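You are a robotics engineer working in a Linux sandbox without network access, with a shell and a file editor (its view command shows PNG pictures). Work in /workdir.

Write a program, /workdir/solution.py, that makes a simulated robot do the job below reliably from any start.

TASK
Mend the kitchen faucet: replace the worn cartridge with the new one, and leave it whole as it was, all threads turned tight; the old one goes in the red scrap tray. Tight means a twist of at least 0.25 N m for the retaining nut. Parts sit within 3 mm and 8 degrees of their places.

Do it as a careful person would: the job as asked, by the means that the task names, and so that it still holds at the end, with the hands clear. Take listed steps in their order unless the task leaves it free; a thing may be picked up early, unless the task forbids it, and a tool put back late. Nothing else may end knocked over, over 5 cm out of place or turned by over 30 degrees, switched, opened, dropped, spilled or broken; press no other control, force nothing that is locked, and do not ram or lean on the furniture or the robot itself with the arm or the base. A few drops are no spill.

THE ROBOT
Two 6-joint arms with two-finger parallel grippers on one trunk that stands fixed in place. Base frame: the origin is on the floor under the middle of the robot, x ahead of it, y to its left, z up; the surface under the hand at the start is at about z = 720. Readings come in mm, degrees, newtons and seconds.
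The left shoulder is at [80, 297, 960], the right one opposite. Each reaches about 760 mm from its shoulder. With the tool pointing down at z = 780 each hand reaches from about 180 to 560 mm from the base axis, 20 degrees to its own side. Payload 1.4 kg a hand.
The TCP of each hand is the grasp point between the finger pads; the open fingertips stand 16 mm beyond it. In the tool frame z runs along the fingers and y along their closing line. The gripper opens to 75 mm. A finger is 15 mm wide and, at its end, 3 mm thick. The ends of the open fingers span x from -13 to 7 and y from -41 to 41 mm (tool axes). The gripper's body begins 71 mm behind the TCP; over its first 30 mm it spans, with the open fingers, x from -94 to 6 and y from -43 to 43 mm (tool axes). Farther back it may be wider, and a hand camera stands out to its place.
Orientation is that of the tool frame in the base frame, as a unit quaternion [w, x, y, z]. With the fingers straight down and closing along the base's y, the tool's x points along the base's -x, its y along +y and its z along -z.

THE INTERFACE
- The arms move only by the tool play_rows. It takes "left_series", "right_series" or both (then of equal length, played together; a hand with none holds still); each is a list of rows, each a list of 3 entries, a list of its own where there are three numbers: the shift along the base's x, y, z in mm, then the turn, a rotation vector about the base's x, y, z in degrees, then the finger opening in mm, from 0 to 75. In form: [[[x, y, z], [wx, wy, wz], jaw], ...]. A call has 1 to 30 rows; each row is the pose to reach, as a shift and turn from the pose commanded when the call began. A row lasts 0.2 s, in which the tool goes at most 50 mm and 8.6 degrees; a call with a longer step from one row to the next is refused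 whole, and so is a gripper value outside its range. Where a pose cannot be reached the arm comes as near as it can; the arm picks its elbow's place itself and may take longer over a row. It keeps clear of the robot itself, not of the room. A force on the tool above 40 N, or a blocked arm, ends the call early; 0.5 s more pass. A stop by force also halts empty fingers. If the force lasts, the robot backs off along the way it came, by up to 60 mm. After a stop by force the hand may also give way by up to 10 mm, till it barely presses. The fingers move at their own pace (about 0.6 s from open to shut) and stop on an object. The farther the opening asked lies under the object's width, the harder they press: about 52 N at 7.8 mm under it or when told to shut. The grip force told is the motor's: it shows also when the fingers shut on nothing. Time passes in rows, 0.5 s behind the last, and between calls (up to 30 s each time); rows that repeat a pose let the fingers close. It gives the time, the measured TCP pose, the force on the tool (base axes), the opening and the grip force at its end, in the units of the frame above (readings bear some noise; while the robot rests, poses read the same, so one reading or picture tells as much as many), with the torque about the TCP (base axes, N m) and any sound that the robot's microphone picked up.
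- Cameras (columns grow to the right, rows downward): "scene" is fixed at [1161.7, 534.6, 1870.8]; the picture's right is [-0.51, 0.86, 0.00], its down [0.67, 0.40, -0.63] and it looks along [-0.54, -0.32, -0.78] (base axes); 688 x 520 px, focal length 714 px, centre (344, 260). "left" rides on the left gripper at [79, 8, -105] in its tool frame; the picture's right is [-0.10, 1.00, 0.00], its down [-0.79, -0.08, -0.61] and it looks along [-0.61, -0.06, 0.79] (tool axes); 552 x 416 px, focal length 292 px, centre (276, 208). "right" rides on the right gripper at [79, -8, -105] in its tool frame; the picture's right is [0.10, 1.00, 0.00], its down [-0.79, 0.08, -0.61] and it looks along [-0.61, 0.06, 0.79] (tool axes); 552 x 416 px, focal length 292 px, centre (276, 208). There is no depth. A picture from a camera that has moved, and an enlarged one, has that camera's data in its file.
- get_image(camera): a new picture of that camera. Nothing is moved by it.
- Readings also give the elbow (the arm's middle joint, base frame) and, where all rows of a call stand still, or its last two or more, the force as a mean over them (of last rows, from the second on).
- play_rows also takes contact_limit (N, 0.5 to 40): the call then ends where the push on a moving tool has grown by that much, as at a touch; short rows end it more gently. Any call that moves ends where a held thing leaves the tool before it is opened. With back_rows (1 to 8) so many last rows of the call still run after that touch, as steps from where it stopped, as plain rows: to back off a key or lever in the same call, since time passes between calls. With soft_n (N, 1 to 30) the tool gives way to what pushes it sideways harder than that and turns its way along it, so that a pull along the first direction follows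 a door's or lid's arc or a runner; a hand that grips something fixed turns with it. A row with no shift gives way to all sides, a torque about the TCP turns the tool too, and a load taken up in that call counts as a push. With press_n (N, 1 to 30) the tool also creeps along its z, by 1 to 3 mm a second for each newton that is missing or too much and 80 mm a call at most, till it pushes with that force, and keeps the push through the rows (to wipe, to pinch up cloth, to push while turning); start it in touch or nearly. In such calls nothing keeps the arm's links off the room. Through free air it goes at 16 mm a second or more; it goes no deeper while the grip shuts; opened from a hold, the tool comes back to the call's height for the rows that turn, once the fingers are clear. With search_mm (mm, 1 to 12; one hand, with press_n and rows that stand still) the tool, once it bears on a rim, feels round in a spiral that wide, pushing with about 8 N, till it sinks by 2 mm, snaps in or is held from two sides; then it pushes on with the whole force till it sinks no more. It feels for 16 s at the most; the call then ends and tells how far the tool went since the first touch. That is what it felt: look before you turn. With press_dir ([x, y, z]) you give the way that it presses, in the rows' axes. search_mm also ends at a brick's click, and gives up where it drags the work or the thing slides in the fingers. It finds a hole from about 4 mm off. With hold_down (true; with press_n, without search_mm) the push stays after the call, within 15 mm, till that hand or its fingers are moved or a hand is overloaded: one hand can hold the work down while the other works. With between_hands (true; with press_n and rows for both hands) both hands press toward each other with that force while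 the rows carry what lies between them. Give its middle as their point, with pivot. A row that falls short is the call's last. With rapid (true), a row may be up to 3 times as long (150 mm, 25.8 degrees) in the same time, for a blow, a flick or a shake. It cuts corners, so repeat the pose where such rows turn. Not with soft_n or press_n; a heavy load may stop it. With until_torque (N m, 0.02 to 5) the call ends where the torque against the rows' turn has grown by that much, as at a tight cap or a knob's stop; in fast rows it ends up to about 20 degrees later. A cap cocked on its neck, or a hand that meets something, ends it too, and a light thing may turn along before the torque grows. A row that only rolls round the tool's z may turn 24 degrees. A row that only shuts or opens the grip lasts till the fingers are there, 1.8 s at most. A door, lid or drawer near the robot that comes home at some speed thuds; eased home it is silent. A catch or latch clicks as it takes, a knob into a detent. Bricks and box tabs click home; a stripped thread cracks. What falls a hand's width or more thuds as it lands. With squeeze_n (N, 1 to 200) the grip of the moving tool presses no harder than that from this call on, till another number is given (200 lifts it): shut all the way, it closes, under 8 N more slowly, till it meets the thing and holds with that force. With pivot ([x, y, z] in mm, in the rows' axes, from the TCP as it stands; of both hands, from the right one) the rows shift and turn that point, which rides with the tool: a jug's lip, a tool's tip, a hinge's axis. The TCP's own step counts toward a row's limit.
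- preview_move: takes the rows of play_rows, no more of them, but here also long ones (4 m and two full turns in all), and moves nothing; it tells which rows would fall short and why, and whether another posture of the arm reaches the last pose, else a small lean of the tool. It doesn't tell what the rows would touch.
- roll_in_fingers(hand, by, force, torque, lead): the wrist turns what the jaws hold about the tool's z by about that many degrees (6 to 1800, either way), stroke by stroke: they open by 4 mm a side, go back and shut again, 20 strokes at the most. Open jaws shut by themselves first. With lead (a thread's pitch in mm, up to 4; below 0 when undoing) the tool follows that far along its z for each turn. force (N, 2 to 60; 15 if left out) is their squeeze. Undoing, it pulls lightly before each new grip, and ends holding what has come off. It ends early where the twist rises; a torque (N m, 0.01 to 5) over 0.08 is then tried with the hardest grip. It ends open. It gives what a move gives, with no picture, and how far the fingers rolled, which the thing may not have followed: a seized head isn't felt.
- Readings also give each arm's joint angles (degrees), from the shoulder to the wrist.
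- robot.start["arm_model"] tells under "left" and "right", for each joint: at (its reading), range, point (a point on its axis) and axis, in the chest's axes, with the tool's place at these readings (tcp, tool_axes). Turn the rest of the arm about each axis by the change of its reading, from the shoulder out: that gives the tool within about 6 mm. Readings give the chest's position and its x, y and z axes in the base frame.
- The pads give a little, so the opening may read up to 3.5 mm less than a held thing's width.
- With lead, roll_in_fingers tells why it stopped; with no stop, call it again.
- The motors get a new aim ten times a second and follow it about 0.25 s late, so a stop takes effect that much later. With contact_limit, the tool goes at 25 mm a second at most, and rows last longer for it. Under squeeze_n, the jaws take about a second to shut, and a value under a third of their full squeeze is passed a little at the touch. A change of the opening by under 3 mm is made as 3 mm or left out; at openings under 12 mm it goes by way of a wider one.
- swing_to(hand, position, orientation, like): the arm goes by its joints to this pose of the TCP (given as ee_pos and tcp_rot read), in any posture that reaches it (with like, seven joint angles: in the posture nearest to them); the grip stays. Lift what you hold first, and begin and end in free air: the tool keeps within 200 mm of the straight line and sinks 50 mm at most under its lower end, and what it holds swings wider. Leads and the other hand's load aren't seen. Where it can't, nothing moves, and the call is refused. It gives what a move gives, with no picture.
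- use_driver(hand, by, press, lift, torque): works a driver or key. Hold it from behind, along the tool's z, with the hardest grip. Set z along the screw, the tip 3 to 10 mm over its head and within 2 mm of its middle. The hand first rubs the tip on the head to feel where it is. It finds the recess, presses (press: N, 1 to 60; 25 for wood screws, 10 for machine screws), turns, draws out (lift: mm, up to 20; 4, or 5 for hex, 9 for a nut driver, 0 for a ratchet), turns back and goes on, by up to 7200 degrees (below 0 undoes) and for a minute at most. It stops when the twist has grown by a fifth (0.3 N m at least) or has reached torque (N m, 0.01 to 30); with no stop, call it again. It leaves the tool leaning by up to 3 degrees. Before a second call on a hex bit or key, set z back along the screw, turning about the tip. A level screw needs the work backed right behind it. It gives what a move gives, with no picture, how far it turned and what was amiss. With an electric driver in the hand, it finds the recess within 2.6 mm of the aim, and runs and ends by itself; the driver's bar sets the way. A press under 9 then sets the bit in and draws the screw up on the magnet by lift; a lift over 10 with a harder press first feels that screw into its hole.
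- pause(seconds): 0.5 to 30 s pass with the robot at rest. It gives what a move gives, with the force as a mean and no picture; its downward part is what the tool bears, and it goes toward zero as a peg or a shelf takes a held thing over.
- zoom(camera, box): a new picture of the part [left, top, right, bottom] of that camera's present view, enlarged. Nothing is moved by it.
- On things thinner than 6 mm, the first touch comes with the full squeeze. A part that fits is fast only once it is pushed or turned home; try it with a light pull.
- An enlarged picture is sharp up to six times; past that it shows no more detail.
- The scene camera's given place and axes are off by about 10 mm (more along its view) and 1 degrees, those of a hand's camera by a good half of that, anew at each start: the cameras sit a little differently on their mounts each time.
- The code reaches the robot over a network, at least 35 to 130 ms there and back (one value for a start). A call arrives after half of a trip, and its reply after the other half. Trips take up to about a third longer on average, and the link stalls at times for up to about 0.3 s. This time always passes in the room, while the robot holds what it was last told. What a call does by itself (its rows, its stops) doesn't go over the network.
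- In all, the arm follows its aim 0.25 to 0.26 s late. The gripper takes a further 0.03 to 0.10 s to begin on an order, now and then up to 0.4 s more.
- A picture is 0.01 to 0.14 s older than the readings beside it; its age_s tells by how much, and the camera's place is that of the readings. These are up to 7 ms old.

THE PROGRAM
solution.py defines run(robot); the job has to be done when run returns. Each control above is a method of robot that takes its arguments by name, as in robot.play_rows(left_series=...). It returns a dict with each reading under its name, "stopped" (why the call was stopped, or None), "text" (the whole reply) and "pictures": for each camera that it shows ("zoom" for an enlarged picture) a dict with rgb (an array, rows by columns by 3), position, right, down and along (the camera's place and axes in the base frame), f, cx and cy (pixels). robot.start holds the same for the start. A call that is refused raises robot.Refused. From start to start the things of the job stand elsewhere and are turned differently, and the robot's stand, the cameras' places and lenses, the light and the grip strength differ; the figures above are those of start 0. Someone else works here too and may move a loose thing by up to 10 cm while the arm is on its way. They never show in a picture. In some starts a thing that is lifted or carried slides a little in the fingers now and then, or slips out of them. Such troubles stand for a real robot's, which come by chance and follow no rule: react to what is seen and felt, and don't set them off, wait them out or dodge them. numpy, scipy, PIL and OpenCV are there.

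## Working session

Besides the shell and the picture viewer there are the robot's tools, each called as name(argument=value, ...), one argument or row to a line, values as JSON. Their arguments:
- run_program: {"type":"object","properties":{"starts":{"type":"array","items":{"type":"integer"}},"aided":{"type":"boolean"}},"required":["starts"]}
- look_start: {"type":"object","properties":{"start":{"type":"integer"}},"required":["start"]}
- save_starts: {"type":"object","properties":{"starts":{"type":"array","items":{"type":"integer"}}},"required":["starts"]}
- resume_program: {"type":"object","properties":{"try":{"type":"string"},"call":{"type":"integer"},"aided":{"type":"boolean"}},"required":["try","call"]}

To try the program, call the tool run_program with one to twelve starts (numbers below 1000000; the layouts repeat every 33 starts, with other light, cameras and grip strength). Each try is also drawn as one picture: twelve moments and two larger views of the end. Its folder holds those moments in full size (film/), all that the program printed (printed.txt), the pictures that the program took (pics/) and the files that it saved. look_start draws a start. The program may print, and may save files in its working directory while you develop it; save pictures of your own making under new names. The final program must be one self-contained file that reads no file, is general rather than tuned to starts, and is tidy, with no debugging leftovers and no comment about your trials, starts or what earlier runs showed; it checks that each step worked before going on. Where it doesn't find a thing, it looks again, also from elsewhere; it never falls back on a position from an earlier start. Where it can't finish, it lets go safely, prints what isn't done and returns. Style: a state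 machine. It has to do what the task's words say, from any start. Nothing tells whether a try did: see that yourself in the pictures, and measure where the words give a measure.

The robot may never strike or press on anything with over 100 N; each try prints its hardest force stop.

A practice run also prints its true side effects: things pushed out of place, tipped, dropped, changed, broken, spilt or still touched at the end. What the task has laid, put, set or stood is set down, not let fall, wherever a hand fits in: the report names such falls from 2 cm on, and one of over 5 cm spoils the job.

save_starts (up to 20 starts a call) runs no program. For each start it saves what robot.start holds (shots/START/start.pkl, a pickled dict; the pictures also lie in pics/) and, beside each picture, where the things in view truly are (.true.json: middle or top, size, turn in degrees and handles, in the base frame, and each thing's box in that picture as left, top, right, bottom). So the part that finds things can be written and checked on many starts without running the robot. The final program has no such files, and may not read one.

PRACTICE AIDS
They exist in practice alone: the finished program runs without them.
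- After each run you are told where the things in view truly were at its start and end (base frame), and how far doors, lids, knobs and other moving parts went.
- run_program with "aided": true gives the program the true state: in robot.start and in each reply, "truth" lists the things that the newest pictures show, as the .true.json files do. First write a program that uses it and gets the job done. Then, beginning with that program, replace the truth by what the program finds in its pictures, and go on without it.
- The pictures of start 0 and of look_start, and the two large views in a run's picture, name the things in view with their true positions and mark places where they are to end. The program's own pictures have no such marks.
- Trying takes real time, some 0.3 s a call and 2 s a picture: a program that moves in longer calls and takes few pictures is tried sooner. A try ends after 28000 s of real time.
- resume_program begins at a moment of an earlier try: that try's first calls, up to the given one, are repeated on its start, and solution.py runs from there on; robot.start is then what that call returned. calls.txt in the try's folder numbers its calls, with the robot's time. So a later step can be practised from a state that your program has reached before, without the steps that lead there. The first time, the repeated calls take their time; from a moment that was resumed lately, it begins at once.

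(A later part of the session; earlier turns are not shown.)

```bash
cd /workdir; ls; ls runs | tail -8; wc -l src/*.py dev/*.py; cat solution.py
```

```text
dev
pics
runs
shots
solution.py
src
start0
tmp
018_start0
018_start11
018_start12
018_start2
019_start0
019_start11
019_start12
019_start2
  117 src/a_geometry.py
  136 src/b_model.py
  139 src/c_arm.py
  172 src/d_view.py
  162 src/e_track.py
  104 src/f_parts.py
  192 src/g_scene.py
  121 dev/ba.py
   36 dev/base0.py
   33 dev/calib_try.py
   39 dev/dims.py
   82 dev/ex.py
   18 dev/geo.py
   69 dev/hooks.py
   23 dev/kin.py
   13 dev/mont.py
   15 dev/show.py
   23 dev/vis0.py
 1494 total
exec(open('/workdir/dev/hooks.py').read())
M=module(); hook(M); globals().update({k:v for k,v in vars(M).items() if not k.startswith('__')})
def run(robot):
    robot=Proxy(robot)
    here=tool_reading(robot.start,'right')
    r=robot.play_rows(right_series=as_rows(here,between(here,hand_pose([240,-400,1020],-35,15),35,7),75))
    a=Arm(robot); s=Scene(a); m=a.model
    try:
        s.calibrate(); log(m.fitted); s.survey()
    finally:
        a.robot=None; pickle.dump(s,open('scene.pkl','wb')); a.robot=robot
```

```bash
cd /workdir; cat src/a_geometry.py src/b_model.py src/c_arm.py
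```

```text
"""Replaces the worn cartridge of the kitchen faucet, with the left arm and its camera.

Places are given in the faucet's frame: the origin lies on the table under the faucet's axis,
and the axes are those of the robot's base. Units are mm, degrees, N and N m.
A pose is a 4 x 4 matrix; a part's own frame has its origin in the middle of its underside.
"""
from enum import Enum
from itertools import product

import cv2
import numpy as np
from numpy.linalg import inv, norm
from scipy import ndimage
from scipy.optimize import least_squares
from scipy.spatial.transform import Rotation

UP = np.array([0.0, 0.0, 1.0])
FINGERS_DOWN = np.diag([-1.0, 1.0, -1.0])
FINGERTIP = 16.0
WIDE_OPEN = 75.0
BOARD_TOP = 18.0
BOARD_HOLES = np.array([[x, y, BOARD_TOP] for x in (-58, 58) for y in (-48, 48)])


class Trouble(Exception):
    """A step did not work."""


class Slipped(Trouble):
    """The held part has left the fingers."""


# ---------------------------------------------------------------- geometry

def turn(vector):
    return Rotation.from_rotvec(vector, degrees=True).as_matrix()


def turn_vector(rotation):
    return Rotation.from_matrix(rotation).as_rotvec(degrees=True)


def pose(position=(0, 0, 0), rotation=None):
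    result = np.eye(4)
    result[:3, 3] = position
    if rotation is not None:
        result[:3, :3] = rotation
    return result


def upright(position, yaw=0.0):
    return pose(position, turn([0, 0, yaw]))


def shifted(frame, shift):
    return pose(shift) @ frame


def apply(frame, points):
    return np.asarray(points, float) @ frame[:3, :3].T + frame[:3, 3]


def unit(vectors):
    return vectors / norm(vectors, axis=-1, keepdims=True)


def heading(vector):
    return np.degrees(np.arctan2(vector[1], vector[0]))


def along(angle):
    """Level unit vectors with these headings."""
    angle = np.radians(angle)
    return np.stack([np.cos(angle), np.sin(angle), 0 * angle], -1)


def wrapped(angle, period=360.0):
    return (angle + period / 2) % period - period / 2


def tilt_of(frame):
    return np.degrees(np.arccos(np.clip(frame[2, 2], -1, 1)))


def hand_pose(position, yaw, pitch, roll=0.0):
    """The tool pointing down, its fingers leaning toward the heading yaw by pitch."""
    rotation = Rotation.from_euler("ZYX", [yaw, -pitch, roll], degrees=True).as_matrix()
    return pose(position, rotation @ FINGERS_DOWN)


def hand_angles(tool):
    return Rotation.from_matrix(tool[:3, :3] @ FINGERS_DOWN).as_euler("ZYX", degrees=True) * [1, -1, 1]


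def between(start, end, shift, twist):
    """Poses on the straight way to the end, at most so many mm and degrees apart."""
    line, vector = end[:3, 3] - start[:3, 3], turn_vector(end[:3, :3] @ start[:3, :3].T)
    count = int(max(norm(line) / shift, norm(vector) / twist)) + 1
    return [pose(start[:3, 3] + line * share, turn(vector * share) @ start[:3, :3])
            for share in np.arange(1, count + 1) / count]


def as_rows(start, poses, opening):
    return [[(goal[:3, 3] - start[:3, 3]).tolist(), turn_vector(goal[:3, :3] @ start[:3, :3].T).tolist(),
             float(opening)] for goal in poses]


def tool_reading(reply, side="left"):
    w, x, y, z = reply[side + "_tcp_rot"]
    return pose(reply[side + "_ee_pos"], Rotation.from_quat([x, y, z, w]).as_matrix())


def camera_reading(picture):
    axes = np.array([picture["right"], picture["down"], picture["along"]], float).T
    return pose(picture["position"], Rotation.from_matrix(axes).as_matrix())


# ---------------------------------------------------------------- the arm's model

class ArmModel:
    """Kinematics of the left arm, and how its true pose differs from the one that is read.

    The unknowns are the faucet's place, each joint's offset and its sag under gravity, and the
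    camera's seat on the hand. They are fitted to sightings of known points of the faucet.
    """

    JOINTS = [0, 1, 3, 4, 5, 6]
    MASSES = np.array([0, 0, 1.25, 0.95, 0.4, 0.45, 0.25])
    SPREAD = np.r_[300, 300, 20, [2.0] * 6, [0.3] * 6, [5.0] * 3, [0.5] * 3]
    BACKLASH = 0.15
    LEAST_ELBOW = 21.0

    def __init__(self, start):
        model = start["arm_model"]["left"]
        chest = np.array(start["chest position"])
        self.zero = np.array(model["at"])[self.JOINTS]
        self.points = np.array(model["point"])[self.JOINTS] + chest
        self.axes = unit(np.array(model["axis"], float)[self.JOINTS])
        self.cross = np.cross(np.eye(3), self.axes[:, None])
        self.tool = pose(np.array(model["tcp"]) + chest,
                         Rotation.from_matrix(np.array(model["tool_axes"]).T).as_matrix())
        self.low, self.high = (np.array(model["range"], float)[self.JOINTS] + [2, -2]).T
        self.low[2] = self.LEAST_ELBOW
        self.picture = start["pictures"]["left"]
        self.read_mount = inv(tool_reading(start)) @ camera_reading(self.picture)
        self.guess = np.r_[0, 0, 720, np.zeros(18)]
        self.fitted = self.guess.copy()
        self.local = np.eye(4)

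    @property
    def shoulder(self):
        return self.points[0] - self.fitted[:3]

    def chain(self, joints):
        """Tool poses, joint points and joint axes for rows of joint angles, in the base frame."""
        angles = np.radians(joints - self.zero)[:, :, None, None]
        turns = np.eye(3) + np.sin(angles) * self.cross + (1 - np.cos(angles)) * (self.cross @ self.cross)
        link = np.tile(np.eye(4), (len(joints), 1, 1))
        step, points, axes = link.copy(), [], []
        for i, (point, axis) in enumerate(zip(self.points, self.axes)):
            points.append(link[:, :3, :3] @ point + link[:, :3, 3])
            axes.append(link[:, :3, :3] @ axis)
            step[:, :3, :3], step[:, :3, 3] = turns[:, i], point - turns[:, i] @ point
            link = link @ step
        return link @ self.tool, np.stack(points, 1), np.stack(axes, 1)

    def true_tools(self, joints, fitted=None):
        fitted = self.fitted if fitted is None else fitted
        tools, points, axes = self.chain(joints)
        lumps = np.concatenate([points, tools[:, None, :3, 3]], 1)
        masses = np.triu(np.tile(self.MASSES, (6, 1)), 1)
        moments = masses @ lumps - masses.sum(1)[:, None] * points
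        torques = (axes * np.cross(moments, -9.81e-3 * UP)).sum(2)
        return self.local @ pose(-fitted[:3]) @ self.chain(joints + fitted[3:9] + fitted[9:15] * torques)[0]

    def corrected(self, joints, reading):
        """The true tool pose that goes with a read one."""
        return (self.true_tools(joints[None]) @ inv(self.chain(joints[None])[0]))[0] @ reading

    def mount(self, fitted=None):
        fitted = self.fitted if fitted is None else fitted
        return shifted(self.read_mount, fitted[15:18]) @ pose(rotation=turn(fitted[18:21]))

    def solve(self, goals):
        """Joint angles that bring the tool nearest to each goal, and by how many mm they miss."""
        goals = np.asarray(goals)
        bearing = heading((goals[:, :3, 3] - self.shoulder).T)
        joints = np.tile([0.0, 40, 90, 30, 90, 0], (len(goals), 1))
        joints[:, 0] = -bearing
        joints[:, 5] = wrapped(heading(-goals[:, :3, 1].T) + 90 - bearing)
        for _ in range(40):
            joints = np.clip(joints, self.low, self.high)
            tools = self.true_tools(joints)
            twist = np.radians(turn_vector(goals[:, :3, :3] @ tools[:, :3, :3].transpose(0, 2, 1)))
            error = np.c_[goals[:, :3, 3] - tools[:, :3, 3], 200 * twist]
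            read, points, axes = self.chain(joints)
            slopes = np.concatenate([np.cross(axes, read[:, None, :3, 3] - points), 200 * axes], 2)
            pull = (slopes @ error[..., None])[..., 0]
            slopes[(joints <= self.low) & (pull < 0) | (joints >= self.high) & (pull > 0)] = 0
            normal = slopes @ slopes.transpose(0, 2, 1) + np.eye(6)
            step = np.degrees(np.linalg.solve(normal, slopes @ error[..., None]))[..., 0]
            if abs(step).max() < 0.002:
                break
            joints += step / np.maximum(1, abs(step).max(1, keepdims=True) / 20)
        return np.clip(joints, self.low, self.high), norm(error, axis=1)

    def ease(self, goals):
        """How far each pose keeps from the end of the arm's reach and roll, in degrees."""
        joints, miss = self.solve(goals)
        room = np.minimum(joints - self.low, self.high - joints).min(1)
        return np.where(miss < 0.5, room, -miss - 1)

    def viewpoints(self, target, distances, yaws, pitches):
        """Tool poses within easy reach, high over everything, whose camera sees the target."""
        poses, mount, bearing = [], self.mount(), heading(target - self.shoulder)
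        for distance, yaw, pitch, side in product(distances, yaws, pitches, (0, -0.3, 0.3)):
            hand = hand_pose([0, 0, 0], bearing + yaw, pitch)
            poses.append(shifted(hand, target - apply(hand @ mount, distance * unit(np.array([side, -0.28, 1])))))
        poses = np.array(poses)
        return poses[(poses[:, 2, 3] > 185) & ((poses @ mount)[:, 1, 3] > -160) & (self.ease(poses) > 6)]

    def misses(self, view, points, pixels, joints, fitted):
        """For rows of joint angles, how far the points would be seen from their pixels, in radians."""
        offset = inv(self.chain(view.joints[None])[0][0]) @ view.reading
        cameras = self.true_tools(joints, fitted) @ offset @ self.mount(fitted)
        seen = (points - cameras[:, None, :3, 3]) @ cameras[:, :3, :3]
        return (seen[..., :2] / seen[..., 2:] - (pixels - view.centre) / view.focal).reshape(len(joints), -1)

    def fit(self, sightings, tips=None):
        """Fits the unknowns to sightings, each a view, known points, and their pixels in the view.

        tips gives the fingertips' places in the tool's frame and their bearings from the camera.
        """
        whiteners = []
        for view, points, pixels in sightings:
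            loose = view.joints + np.r_[np.zeros((1, 6)), self.BACKLASH * np.eye(6)]
            spread = self.misses(view, points, pixels, loose, self.fitted)
            spread = spread[1:] - spread[0]
            whiteners.append(inv(np.linalg.cholesky(spread.T @ spread + 4e-4 ** 2 * np.eye(pixels.size))))

        def residuals(fitted):
            seen = [whiten @ self.misses(*sighting, sighting[0].joints[None], fitted)[0]
                    for whiten, sighting in zip(whiteners, sightings)]
            if tips:
                points = apply(inv(self.mount(fitted)), tips[0])
                seen.append((points[:, :2] / points[:, 2:] - tips[1]).ravel() / 7e-4)
            return np.concatenate(seen + [(fitted - self.guess) / self.SPREAD])

        rough = least_squares(residuals, self.fitted, x_scale=self.SPREAD, max_nfev=10)
        self.fitted = least_squares(residuals, rough.x, x_scale=self.SPREAD, max_nfev=10,
                                    loss="soft_l1", f_scale=3).x


# ---------------------------------------------------------------- moving the arm

class Arm:
    """Moves the left hand to true poses in the faucet's frame and takes its pictures."""

    def __init__(self, robot):
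        self.robot = robot
        self.model = ArmModel(robot.start)
        self.reply = robot.start
        self.command = tool_reading(self.reply)
        self.opening = WIDE_OPEN
        self.holding = False

    @property
    def joints(self):
        return np.array(self.reply["left_joint angles"])[ArmModel.JOINTS]

    @property
    def tool(self):
        return self.model.corrected(self.joints, tool_reading(self.reply))

    @property
    def aim(self):
        """The true pose that is commanded now; the soft arm rests a little off it."""
        return self.model.corrected(self.joints, self.command)

    @property
    def gap(self):
        return self.reply["left_finger_gap"]

    @property
    def force(self):
        return np.array(self.reply["left_ft_force"])

    def play(self, poses, **options):
        """Plays read poses as rows. Returns whether they ran to their end."""
        for first in range(0, len(poses), 30):
            batch = poses[first:first + 30]
            self.reply = self.robot.play_rows(left_series=as_rows(self.command, batch, self.opening), **options)
            self.command = batch[-1]
            short = "out of reach" in self.reply["text"]
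            if short or self.reply["stopped"] or "press_n" in options:
                self.command = tool_reading(self.reply)
            if self.holding and self.gap < self.holding:
                self.holding = False
                raise Slipped("a part slipped out of the fingers")
            if short:
                raise Trouble("the arm cannot get where it should")
            if self.reply["stopped"]:
                return False
        return True

    def follow(self, goals, **options):
        """Goes through true poses, one a row."""
        joints, miss = self.model.solve(goals)
        if miss[-1] > 3:
            raise Trouble("a place is out of reach")
        poses = [self.command]
        for goal in self.model.chain(joints)[0]:
            poses += between(poses[-1], goal, 49, 8.5)
        return self.play(poses[1:] + poses[-1:], **options)

    def move(self, *goals, step=35.0, twist=7.5, **options):
        """Goes straight to each goal in turn, by at most step mm and twist degrees a row."""
        rows, last = [], self.aim
        for goal in goals:
            shift, angles = goal[:3, 3] - last[:3, 3], hand_angles(last)
            change = hand_angles(goal) - angles
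            count = int(max(norm(shift) / step, norm(change) / twist)) + 1
            rows += [hand_pose(last[:3, 3] + shift * share, *(angles + change * share))
                     for share in np.arange(1, count + 1) / count]
            last = goal
        return self.follow(rows, **options)

    def travel(self, goal, height):
        """Goes to a goal by way of a height that is clear of everything."""
        here = self.aim
        over = [shifted(end, UP * max(0.0, height - end[2, 3])) for end in (here, goal)]
        if not self.move(*over, goal):
            raise Trouble("the hand met something on its way")

    def nudge(self, shift, **options):
        return self.move(shifted(self.aim, shift), **options)

    def bring(self, goal, **options):
        """Moves by what lies between the tool and the goal, which makes up for the arm's lag."""
        aim, tool = self.aim, self.tool
        return self.move(pose(goal[:3, 3] + aim[:3, 3] - tool[:3, 3], goal[:3, :3] @ tool[:3, :3].T @ aim[:3, :3]),
                         **options)

    def settle(self, goal, within, tries=5):
        """Creeps up to a goal in free air."""
        for _ in range(tries):
            if norm((goal - self.tool)[:3, 3]) < within:
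                break
            if not self.bring(goal, step=15):
                raise Trouble("the hand met something")

    def sink(self, goal, lag=3.0, steer=True):
        """Lowers the tool to the goal in small steps. Returns False where it is held up before.

        It is held up when it no longer follows the last lag mm of its command. With steer it is
        kept over the goal; without, it is left to what guides it.
        """
        behind = 0.0
        while (left := self.tool[2, 3] - goal[2, 3]) > 0.3:
            before, step = self.tool[2, 3], np.clip(left, 1.0, 1.5 if left < 8 or behind else 3.0)
            if steer and not behind:
                free = self.bring(shifted(goal, UP * (left - step)))
            else:
                free = self.nudge(-UP * step)
            sunk = before - self.tool[2, 3]
            behind = behind + step if sunk < 0.3 * step else 0.0
            if not free or behind >= lag:
                return False
        return True

    def grip(self, opening):
        self.opening, self.holding = min(opening, WIDE_OPEN), False
        self.play([self.command] * 4)

    def look(self, around=None, radius=45.0):
        """A picture from the hand; with points given, enlarged to show radius mm around them."""
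        if around is None:
            picture = self.robot.get_image(camera="left")["pictures"]["left"]
        else:
            whole = self.model.picture
            size = np.array(whole["rgb"].shape[1::-1])
            seen = apply(inv(self.tool @ self.model.mount()), np.atleast_2d(around))
            pixels = seen[:, :2] / seen[:, 2:] * whole["f"] + [whole["cx"], whole["cy"]]
            margin = radius * whole["f"] / seen[:, 2:]
            low, high = (pixels - margin).min(0), (pixels + margin).max(0)
            extent = size * np.clip(((high - low) / size).max(), 1 / 6, 1)
            corner = np.clip((low + high - extent) / 2, 0, size - extent)
            box = np.r_[corner, corner + extent].astype(int).tolist()
            picture = self.robot.zoom(camera="left", box=box)["pictures"]["zoom"]
        return View(picture, self.model, self.joints, self.gap)
```

```bash
cd /workdir; cat src/d_view.py src/e_track.py
```

```text
# ---------------------------------------------------------------- pictures

class View:
    """A picture from the hand's camera, with the true poses of tool and camera."""

    def __init__(self, picture, model, joints, gap):
        self.rgb = np.asarray(picture["rgb"], np.float32)
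        self.smooth, self.fields = cv2.GaussianBlur(self.rgb, (0, 0), 0.7), {}
        self.focal, self.centre = picture["f"], np.array([picture["cx"], picture["cy"]], float)
        self.joints, self.gap = joints, gap
        self.reading = camera_reading(picture) @ inv(model.read_mount)
        self.place(model)

    def place(self, model):
        self.tool = model.corrected(self.joints, self.reading)
        self.camera = self.tool @ model.mount()

    @property
    def eye(self):
        return self.camera[:3, 3]

    def pixels(self, points):
        seen = apply(inv(self.camera), points)
        return seen[..., :2] / np.maximum(seen[..., 2:], 1) * self.focal + self.centre

    def on_plane(self, pixels, height):
        flat = (np.asarray(pixels, float) - self.centre) / self.focal
        rays = np.concatenate([flat, np.ones_like(flat[..., :1])], -1) @ self.camera[:3, :3].T
        return self.eye + rays * (height - self.eye[2]) / np.minimum(rays[..., 2:], -1e-3)

    def frames(self, points):
        pixels = self.pixels(points)
        return ((pixels > 3) & (pixels < np.array(self.rgb.shape[1::-1]) - 3)).all(-1)

    def shows(self, points):
        """Which points lie in the picture and not behind the hand."""
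        inside = self.frames(points)
        eye, ends = apply(inv(self.tool), self.eye), apply(inv(self.tool), points)
        rays = ends - eye
        for distance in np.arange(85.0, 175.0, 3.0):
            x, y, z = np.moveaxis(eye + rays * np.minimum(1, distance / norm(rays, axis=-1, keepdims=True)), -1, 0)
            back, out = FINGERTIP + 1 - z, abs(y) - self.gap / 2
            finger = (back > 0) & (out > -0.5) & (out < 6 + 0.45 * back) & (x < 11) & (x > -7 - 0.9 * back)
            inside &= ~(finger | (z < -62) & (x < 15))
        return inside

    def edge_field(self, blur):
        """For each pixel, three numbers that tell how clear an edge lies there, and which way."""
        if blur not in self.fields:
            image = cv2.GaussianBlur(self.rgb, (0, 0), blur)
            x, y = (cv2.Sobel(image, -1, *order, scale=blur / 8) for order in ((1, 0), (0, 1)))
            xx, yy, xy = (x * x).sum(2), (y * y).sum(2), (x * y).sum(2)
            scale = 1 / (xx + yy + 9)
            self.fields[blur] = -1.5 * (xx + yy) * scale, 2.5 * (xx - yy) * scale, 5 * xy * scale
        return self.fields[blur]

    def colours(self, points, image=None):
        """Colours at an array of points with two or three dimensions."""
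        pixels = (self.pixels(points) - 0.5).astype(np.float32)
        grid = pixels if pixels.ndim == 3 else pixels[None]
        found = cv2.remap(self.rgb if image is None else image, grid, None, cv2.INTER_LINEAR,
                          borderMode=cv2.BORDER_REPLICATE)
        return found if pixels.ndim == 3 else found[0]


def level_grid(middle, half, step):
    line = np.arange(-half, half + step / 2, step)
    x, y = np.meshgrid(line, line, indexing="ij")
    return np.stack([x, y, 0 * x], -1) + middle


def is_wood(rgb):
    r, g, b = np.moveaxis(rgb + 1, -1, 0)
    return (r > 90) & (g > 0.68 * r) & (g < 1.02 * r) & (b < 0.85 * g)


def is_red(rgb):
    r, g, b = np.moveaxis(rgb + 3, -1, 0)
    return (r > 40) & (r > 1.85 * g) & (b > 0.7 * g)


def is_blue(rgb):
    r, g, b = np.moveaxis(rgb + 3, -1, 0)
    return (b > 40) & (b > 2 * r) & (b > 1.4 * g)


def is_pale(rgb):
    r, g, b = np.moveaxis(rgb + 3, -1, 0)
    return (g > 70) & (r < 1.22 * b) & (b < 1.5 * r)


def is_brass(rgb):
    r, g, b = np.moveaxis(rgb + 3, -1, 0)
    return (r > 50) & (b < 0.56 * g) & (g < 1.05 * r)


def is_olive(rgb):
    r, g, b = np.moveaxis(rgb + 3, -1, 0)
    return (r < 150) & (g > 0.74 * r) & (b < 0.8 * g)


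def bare_table(view, grid):
    """Which points of a grid show the table's own colour, taken as the commonest near the faucet."""
    shown, logs = view.shows(grid), np.log(view.colours(grid, view.smooth) + 4)
    near = shown & (norm(grid, axis=-1) < 220) & (norm(grid, axis=-1) > 85)
    if near.sum() < 100:
        return np.zeros_like(shown)
    r, g, b = np.moveaxis(logs - np.median(logs[near], 0), -1, 0)
    return shown & (abs(r - g) < 0.11) & (abs(b - g) < 0.15) & (g > -0.8) & (g < 0.25)


def find_fingertips(views, model):
    """The fingertips' places in the tool's frame, and their bearings from the camera.

    The fingers are what stays dark and colourless in all the views.
    """
    places = np.array([[5.3, side * (views[0].gap / 2 + 1.5), FINGERTIP] for side in (-1, 1)])
    bearings = []
    for tip in apply(inv(model.mount()), places):
        grid = level_grid([*(tip[:2] / tip[2]), 1], 0.08, 0.001)
        patches = [np.where(view.frames(rays := apply(view.camera, 100 * grid)), view.colours(rays) @ [1, 0, -1], -50)
                   for view in views]
        warmth = cv2.GaussianBlur(np.minimum(np.max(patches, 0), 60), (0, 0), 1.5)
        labels, _ = ndimage.label(warmth < 32)
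        finger = grid[labels == np.bincount(labels[:, -1], minlength=2)[1:].argmax() + 1]
        end = finger[finger[:, 1] < finger[:, 1].min(initial=1) + 0.008]
        if not 20 < len(end) < 300:
            return None
        bearings.append([end[:, 0].mean(), end[:, 1].min()])
    return places, np.array(bearings)


def find_board_holes(view, middle, within):
    """Places and pixels of the board's holes, if its middle lies within so far of a point."""
    step, light = 0.8, view.rgb[..., 0] + view.rgb[..., 1] + 8
    grid = level_grid([*middle[:2], BOARD_TOP], within + 70, step)
    plan = np.log(view.colours(grid, light))
    radius = norm(level_grid([0, 0, 0], 7.2, step), axis=2)
    depth = (cv2.erode(plan, ((radius > 5.2) & (radius < 6.6)).astype(np.uint8))
             - cv2.dilate(plan, (radius < 2).astype(np.uint8)))
    depth = cv2.GaussianBlur(depth, (0, 0), 1)
    peaks = grid[(depth == ndimage.maximum_filter(depth, 9)) & (depth > 0.25)]
    patch = level_grid([0, 0, 0], 6.6, 0.3)
    radius = norm(patch, axis=2)
    rim, spots = (radius > 5.2) & (radius < 6.5), []
    for spot in peaks:
        for _ in range(2):
            seen = view.colours(spot + patch, light)
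            bright, dark = np.median(seen[rim]), np.median(seen[radius < 2])
            weight = np.clip(((bright - seen) / max(bright - dark, 1) - 0.3) / 0.4, 1e-6, 1) * (radius < 5.5)
            spot = spot + np.average(patch, (0, 1), np.repeat(weight[..., None], 3, 2))
        around = spot + 6 * along(np.arange(0, 360, 20))
        if (2.9 < 0.3 * np.sqrt(weight.sum() / np.pi) < 4.8 and is_wood(view.colours(around)).mean() > 0.9
                and view.shows(around).all()):
            spots.append(spot)
    spots, best = np.reshape(spots, (-1, 3)), (0, BOARD_HOLES[:0], np.zeros((0, 2)))
    board = level_grid([0, 0, 0], 54, 6).reshape(-1, 3)
    board = board[(norm(board, axis=1) > 44) & (abs(board[:, 1]) < 50)]
    for spot, hole in product(spots, BOARD_HOLES):
        centre = spot - hole
        away = norm((centre - middle)[:2]) / within
        apart = norm(spots[:, None] - BOARD_HOLES - centre, axis=2)
        holes = np.flatnonzero(apart.min(0) < 18)
        top = centre + board + BOARD_TOP * UP
        shade = view.colours(top, light) / np.median(view.colours(spot + patch, light)[rim])
        wood = (is_wood(view.colours(top)) & (abs(shade - 1) < 0.2))[view.shows(top)]
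        score = len(holes) - away + 2 * wood.sum() / len(board)
        if away < 1 and wood.sum() > 0.35 * len(wood) and score > best[0]:
            best = score, BOARD_HOLES[holes], view.pixels(spots[apart.argmin(0)[holes]])
    return best[1:]


# ---------------------------------------------------------------- fitting shapes to pictures

class Shape:
    """A thing's solids and sharp edges.

    tubes: (inner radius, outer radius, bottom, top) round the z axis.
    circles: (radius, x, y, z) of level edges.
    blocks: (lower corners, upper corners) of convex prisms, counter-clockwise.
    balls: (x, y, z, radius) of rounded solids, which show no edges but hide what lies behind them.
    """

    def __init__(self, tubes=(), circles=(), blocks=(), balls=()):
        self.tubes, self.balls, self.faces = tubes, balls, []
        points, tangents = [], []
        for radius, *middle in circles:
            angles = np.linspace(0, 360, 16 + 3 * round(radius), endpoint=False)
            points.append(middle + radius * along(angles))
            tangents.append(along(angles + 90))
        for low, high in blocks:
            next_low, next_high = np.roll(low, -1, 0), np.roll(high, -1, 0)
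            for start, end in zip(np.r_[low, high, low], np.r_[next_low, next_high, high]):
                count = round(np.sqrt(norm(end - start)) * 1.8)
                points.append(np.linspace(start, end, count + 2)[1:-1])
                tangents.append(np.tile(unit(end - start), (count, 1)))
            lid = np.cross(high[1] - high[0], high[2] - high[1])
            normals = unit(np.r_[np.cross(next_low - low, high - low), [lid, -lid]])
            self.faces.append((normals, (normals * np.r_[low, high[:1], low[:1]]).sum(1)))
        self.points, self.tangents = np.concatenate(points), np.concatenate(tangents)

    def edges(self, eye):
        """Points and tangents of the sharp edges and of the round walls' outlines."""
        points, tangents = [self.points], [self.tangents]
        for _, radius, bottom, top in self.tubes:
            spread = np.degrees(np.arccos(min(1.0, radius / norm(eye[:2]))))
            heights = np.linspace(bottom, top, 2 + round((top - bottom) / 2.5))[1:-1, None] * UP
            for side in (-1, 1):
                points.append(radius * along(heading(eye) + side * spread) + heights)
                tangents.append(np.tile(UP, (len(heights), 1)))
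        return np.concatenate(points), np.concatenate(tangents)

    def contains(self, points, skin=0.2):
        radii, heights = np.hypot(points[..., 0], points[..., 1]), points[..., 2]
        inside = np.zeros(heights.shape, bool)
        for inner, outer, bottom, top in self.tubes:
            inside |= (radii >= inner) & (radii < outer - skin) & (heights > bottom) & (heights < top - skin)
        for normals, offsets in self.faces:
            inside |= (points @ normals.T < offsets - skin).all(-1)
        for *middle, radius in self.balls:
            inside |= ((points - middle) ** 2).sum(-1) < radius ** 2
        return inside


class Group:
    """Several shapes, each with its pose, that act as one."""

    def __init__(self, members):
        self.members = members

    def edges(self, eye):
        found = [(shape.edges(apply(inv(frame), eye)), frame) for shape, frame in self.members]
        return (np.concatenate([apply(frame, points) for (points, _), frame in found]),
                np.concatenate([tangents @ frame[:3, :3].T for (_, tangents), frame in found]))

    def contains(self, points):
        return np.any([shape.contains(apply(inv(frame), points)) for shape, frame in self.members], 0)


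def prism(sides, half_width, bottom, top):
    corners = half_width / np.cos(np.pi / sides) * along((np.arange(sides) + 0.5) * 360 / sides)
    return corners + bottom * UP, corners + top * UP


def bar(start, end, half_width, bottom, top, rise=0.0):
    corners = np.array([[start, -half_width, 0], [end, -half_width, rise],
                        [end, half_width, rise], [start, half_width, 0]])
    return corners + bottom * UP, corners + top * UP


def visible_edges(view, shape, frame, others=()):
    """The edge points that the view shows, and the direction across each edge."""
    points, tangents = shape.edges(apply(inv(frame), view.eye))
    points, tangents = apply(frame, points), tangents @ frame[:3, :3].T
    rays = unit(view.eye - points)
    probes = points[:, None] + rays[:, None] * np.geomspace(0.8, 260, 60)[:, None]
    across = np.cross(rays, tangents)
    seen = view.shows(points) & (norm(across, axis=1) > 0.3)
    for solid, place in ((shape, frame), *others):
        seen &= ~solid.contains(apply(inv(place), probes)).any(1)
    return points[seen], unit(across[seen])


def edge_agreement(view, points, across, blur, shifts):
    """For each shift in pixels, how well the picture's edges lie along the given ones, from 0 to 1."""
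    a, b, c = view.edge_field(blur)
    pixels = view.pixels(points)
    x, y = unit(view.pixels(points + 0.1 * across) - pixels).T
    column, row = np.moveaxis((pixels + shifts[:, None]).astype(int), -1, 0)
    at = np.clip(row, 0, a.shape[0] - 1), np.clip(column, 0, a.shape[1] - 1)
    return np.maximum(a[at] + b[at] * (x * x - y * y) + c[at] * 2 * x * y, 0).mean(1)


def search(view, shape, frames, reach, level, others=()):
    """The best of some poses, shifted by up to reach mm: on the level, or else across the view."""
    best = -1.0, frames[0]
    for frame in frames:
        points, across = visible_edges(view, shape, frame, others)
        if len(points) < 20:
            continue
        points, across = points[::1 + len(points) // 160], across[::1 + len(points) // 160]
        middle = points.mean(0)
        ray = unit(middle - view.eye)
        side = unit(np.cross(ray, UP + [1e-3, 0, 0]))
        step = max(reach / 20, 0.8 * norm(middle - view.eye) / view.focal)
        shifts = level_grid([0, 0, 0], reach, step).reshape(-1, 3)[:, :2]
        shifts = shifts @ np.array([side, np.cross(side, UP if level else ray)])
        blur = round(max(1.0, 0.7 * step * view.focal / norm(middle - view.eye)))
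        scores = edge_agreement(view, points, across, blur, view.pixels(middle + shifts) - view.pixels(middle))
        if scores.max() > best[0]:
            best = scores.max(), shifted(frame, shifts[scores.argmax()])
    return best[1]


def edge_offsets(view, points, across, window):
    """How far across each edge point the picture's edge lies, and how clear it is, from 0 to 1."""
    pixel = norm(points - view.eye, axis=1).mean() / view.focal
    window = max(window, 2 * pixel)
    offsets = np.arange(-window - 2 * pixel, window + 2 * pixel, pixel / 3)
    colours = view.colours(points[:, None] + offsets[:, None] * across[:, None], view.smooth)
    slope = 3 * norm(ndimage.gaussian_filter1d(colours, 2, axis=1, order=1), axis=2)
    peaks = (slope == ndimage.maximum_filter1d(slope, 5, axis=1)) & (abs(offsets) < window)
    choice = (peaks * np.sqrt(slope) * np.exp(-1.2 * (offsets / window) ** 2)).argmax(1)
    strength = (peaks * slope)[np.arange(len(points)), choice]
    return offsets[choice], strength ** 2 / (strength ** 2 + 16), window


def track(view, shape, frame, spread, others=(), axes=np.eye(3), window=1.8):
    """Fits a shape's pose to the picture's edges. Returns the pose and a score from 0 to 1.

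    spread tells how far the pose may be off: three shifts and three turns, in the given axes.
    """
    start, change = frame, np.zeros(6)
    for share in (1, 0.8, 0.6, 0.45, 0.35, 0.3):
        points, across = visible_edges(view, shape, frame, others)
        if len(points) < 20:
            return start, 0.0
        if share == 1:
            pivot = points.mean(0)
        offsets, clear, width = edge_offsets(view, points, across, max(0.5, window * share))
        slopes = np.c_[across @ axes, np.radians(np.cross(points - pivot - axes @ change[:3], across)) @ axes]
        wanted = offsets + slopes @ change
        for _ in range(4):
            weight = clear / (1 + ((wanted - slopes @ change) / (0.3 * width)) ** 2) ** 2 / (0.7 * width) ** 2
            normal = slopes.T @ (weight[:, None] * slopes) + np.diag(np.power(spread, -2.0))
            change = np.linalg.solve(normal, slopes.T @ (weight * wanted))
        frame = pose(pivot + axes @ change[:3], turn(axes @ change[3:])) @ shifted(start, -pivot)
    points, across = visible_edges(view, shape, frame, others)
    if len(points) < 20:
        return start, 0.0
    blur = round(max(1.0, 0.2 * view.focal / norm(pivot - view.eye)))
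    return frame, edge_agreement(view, points, across, blur, np.zeros((1, 2)))[0]
```

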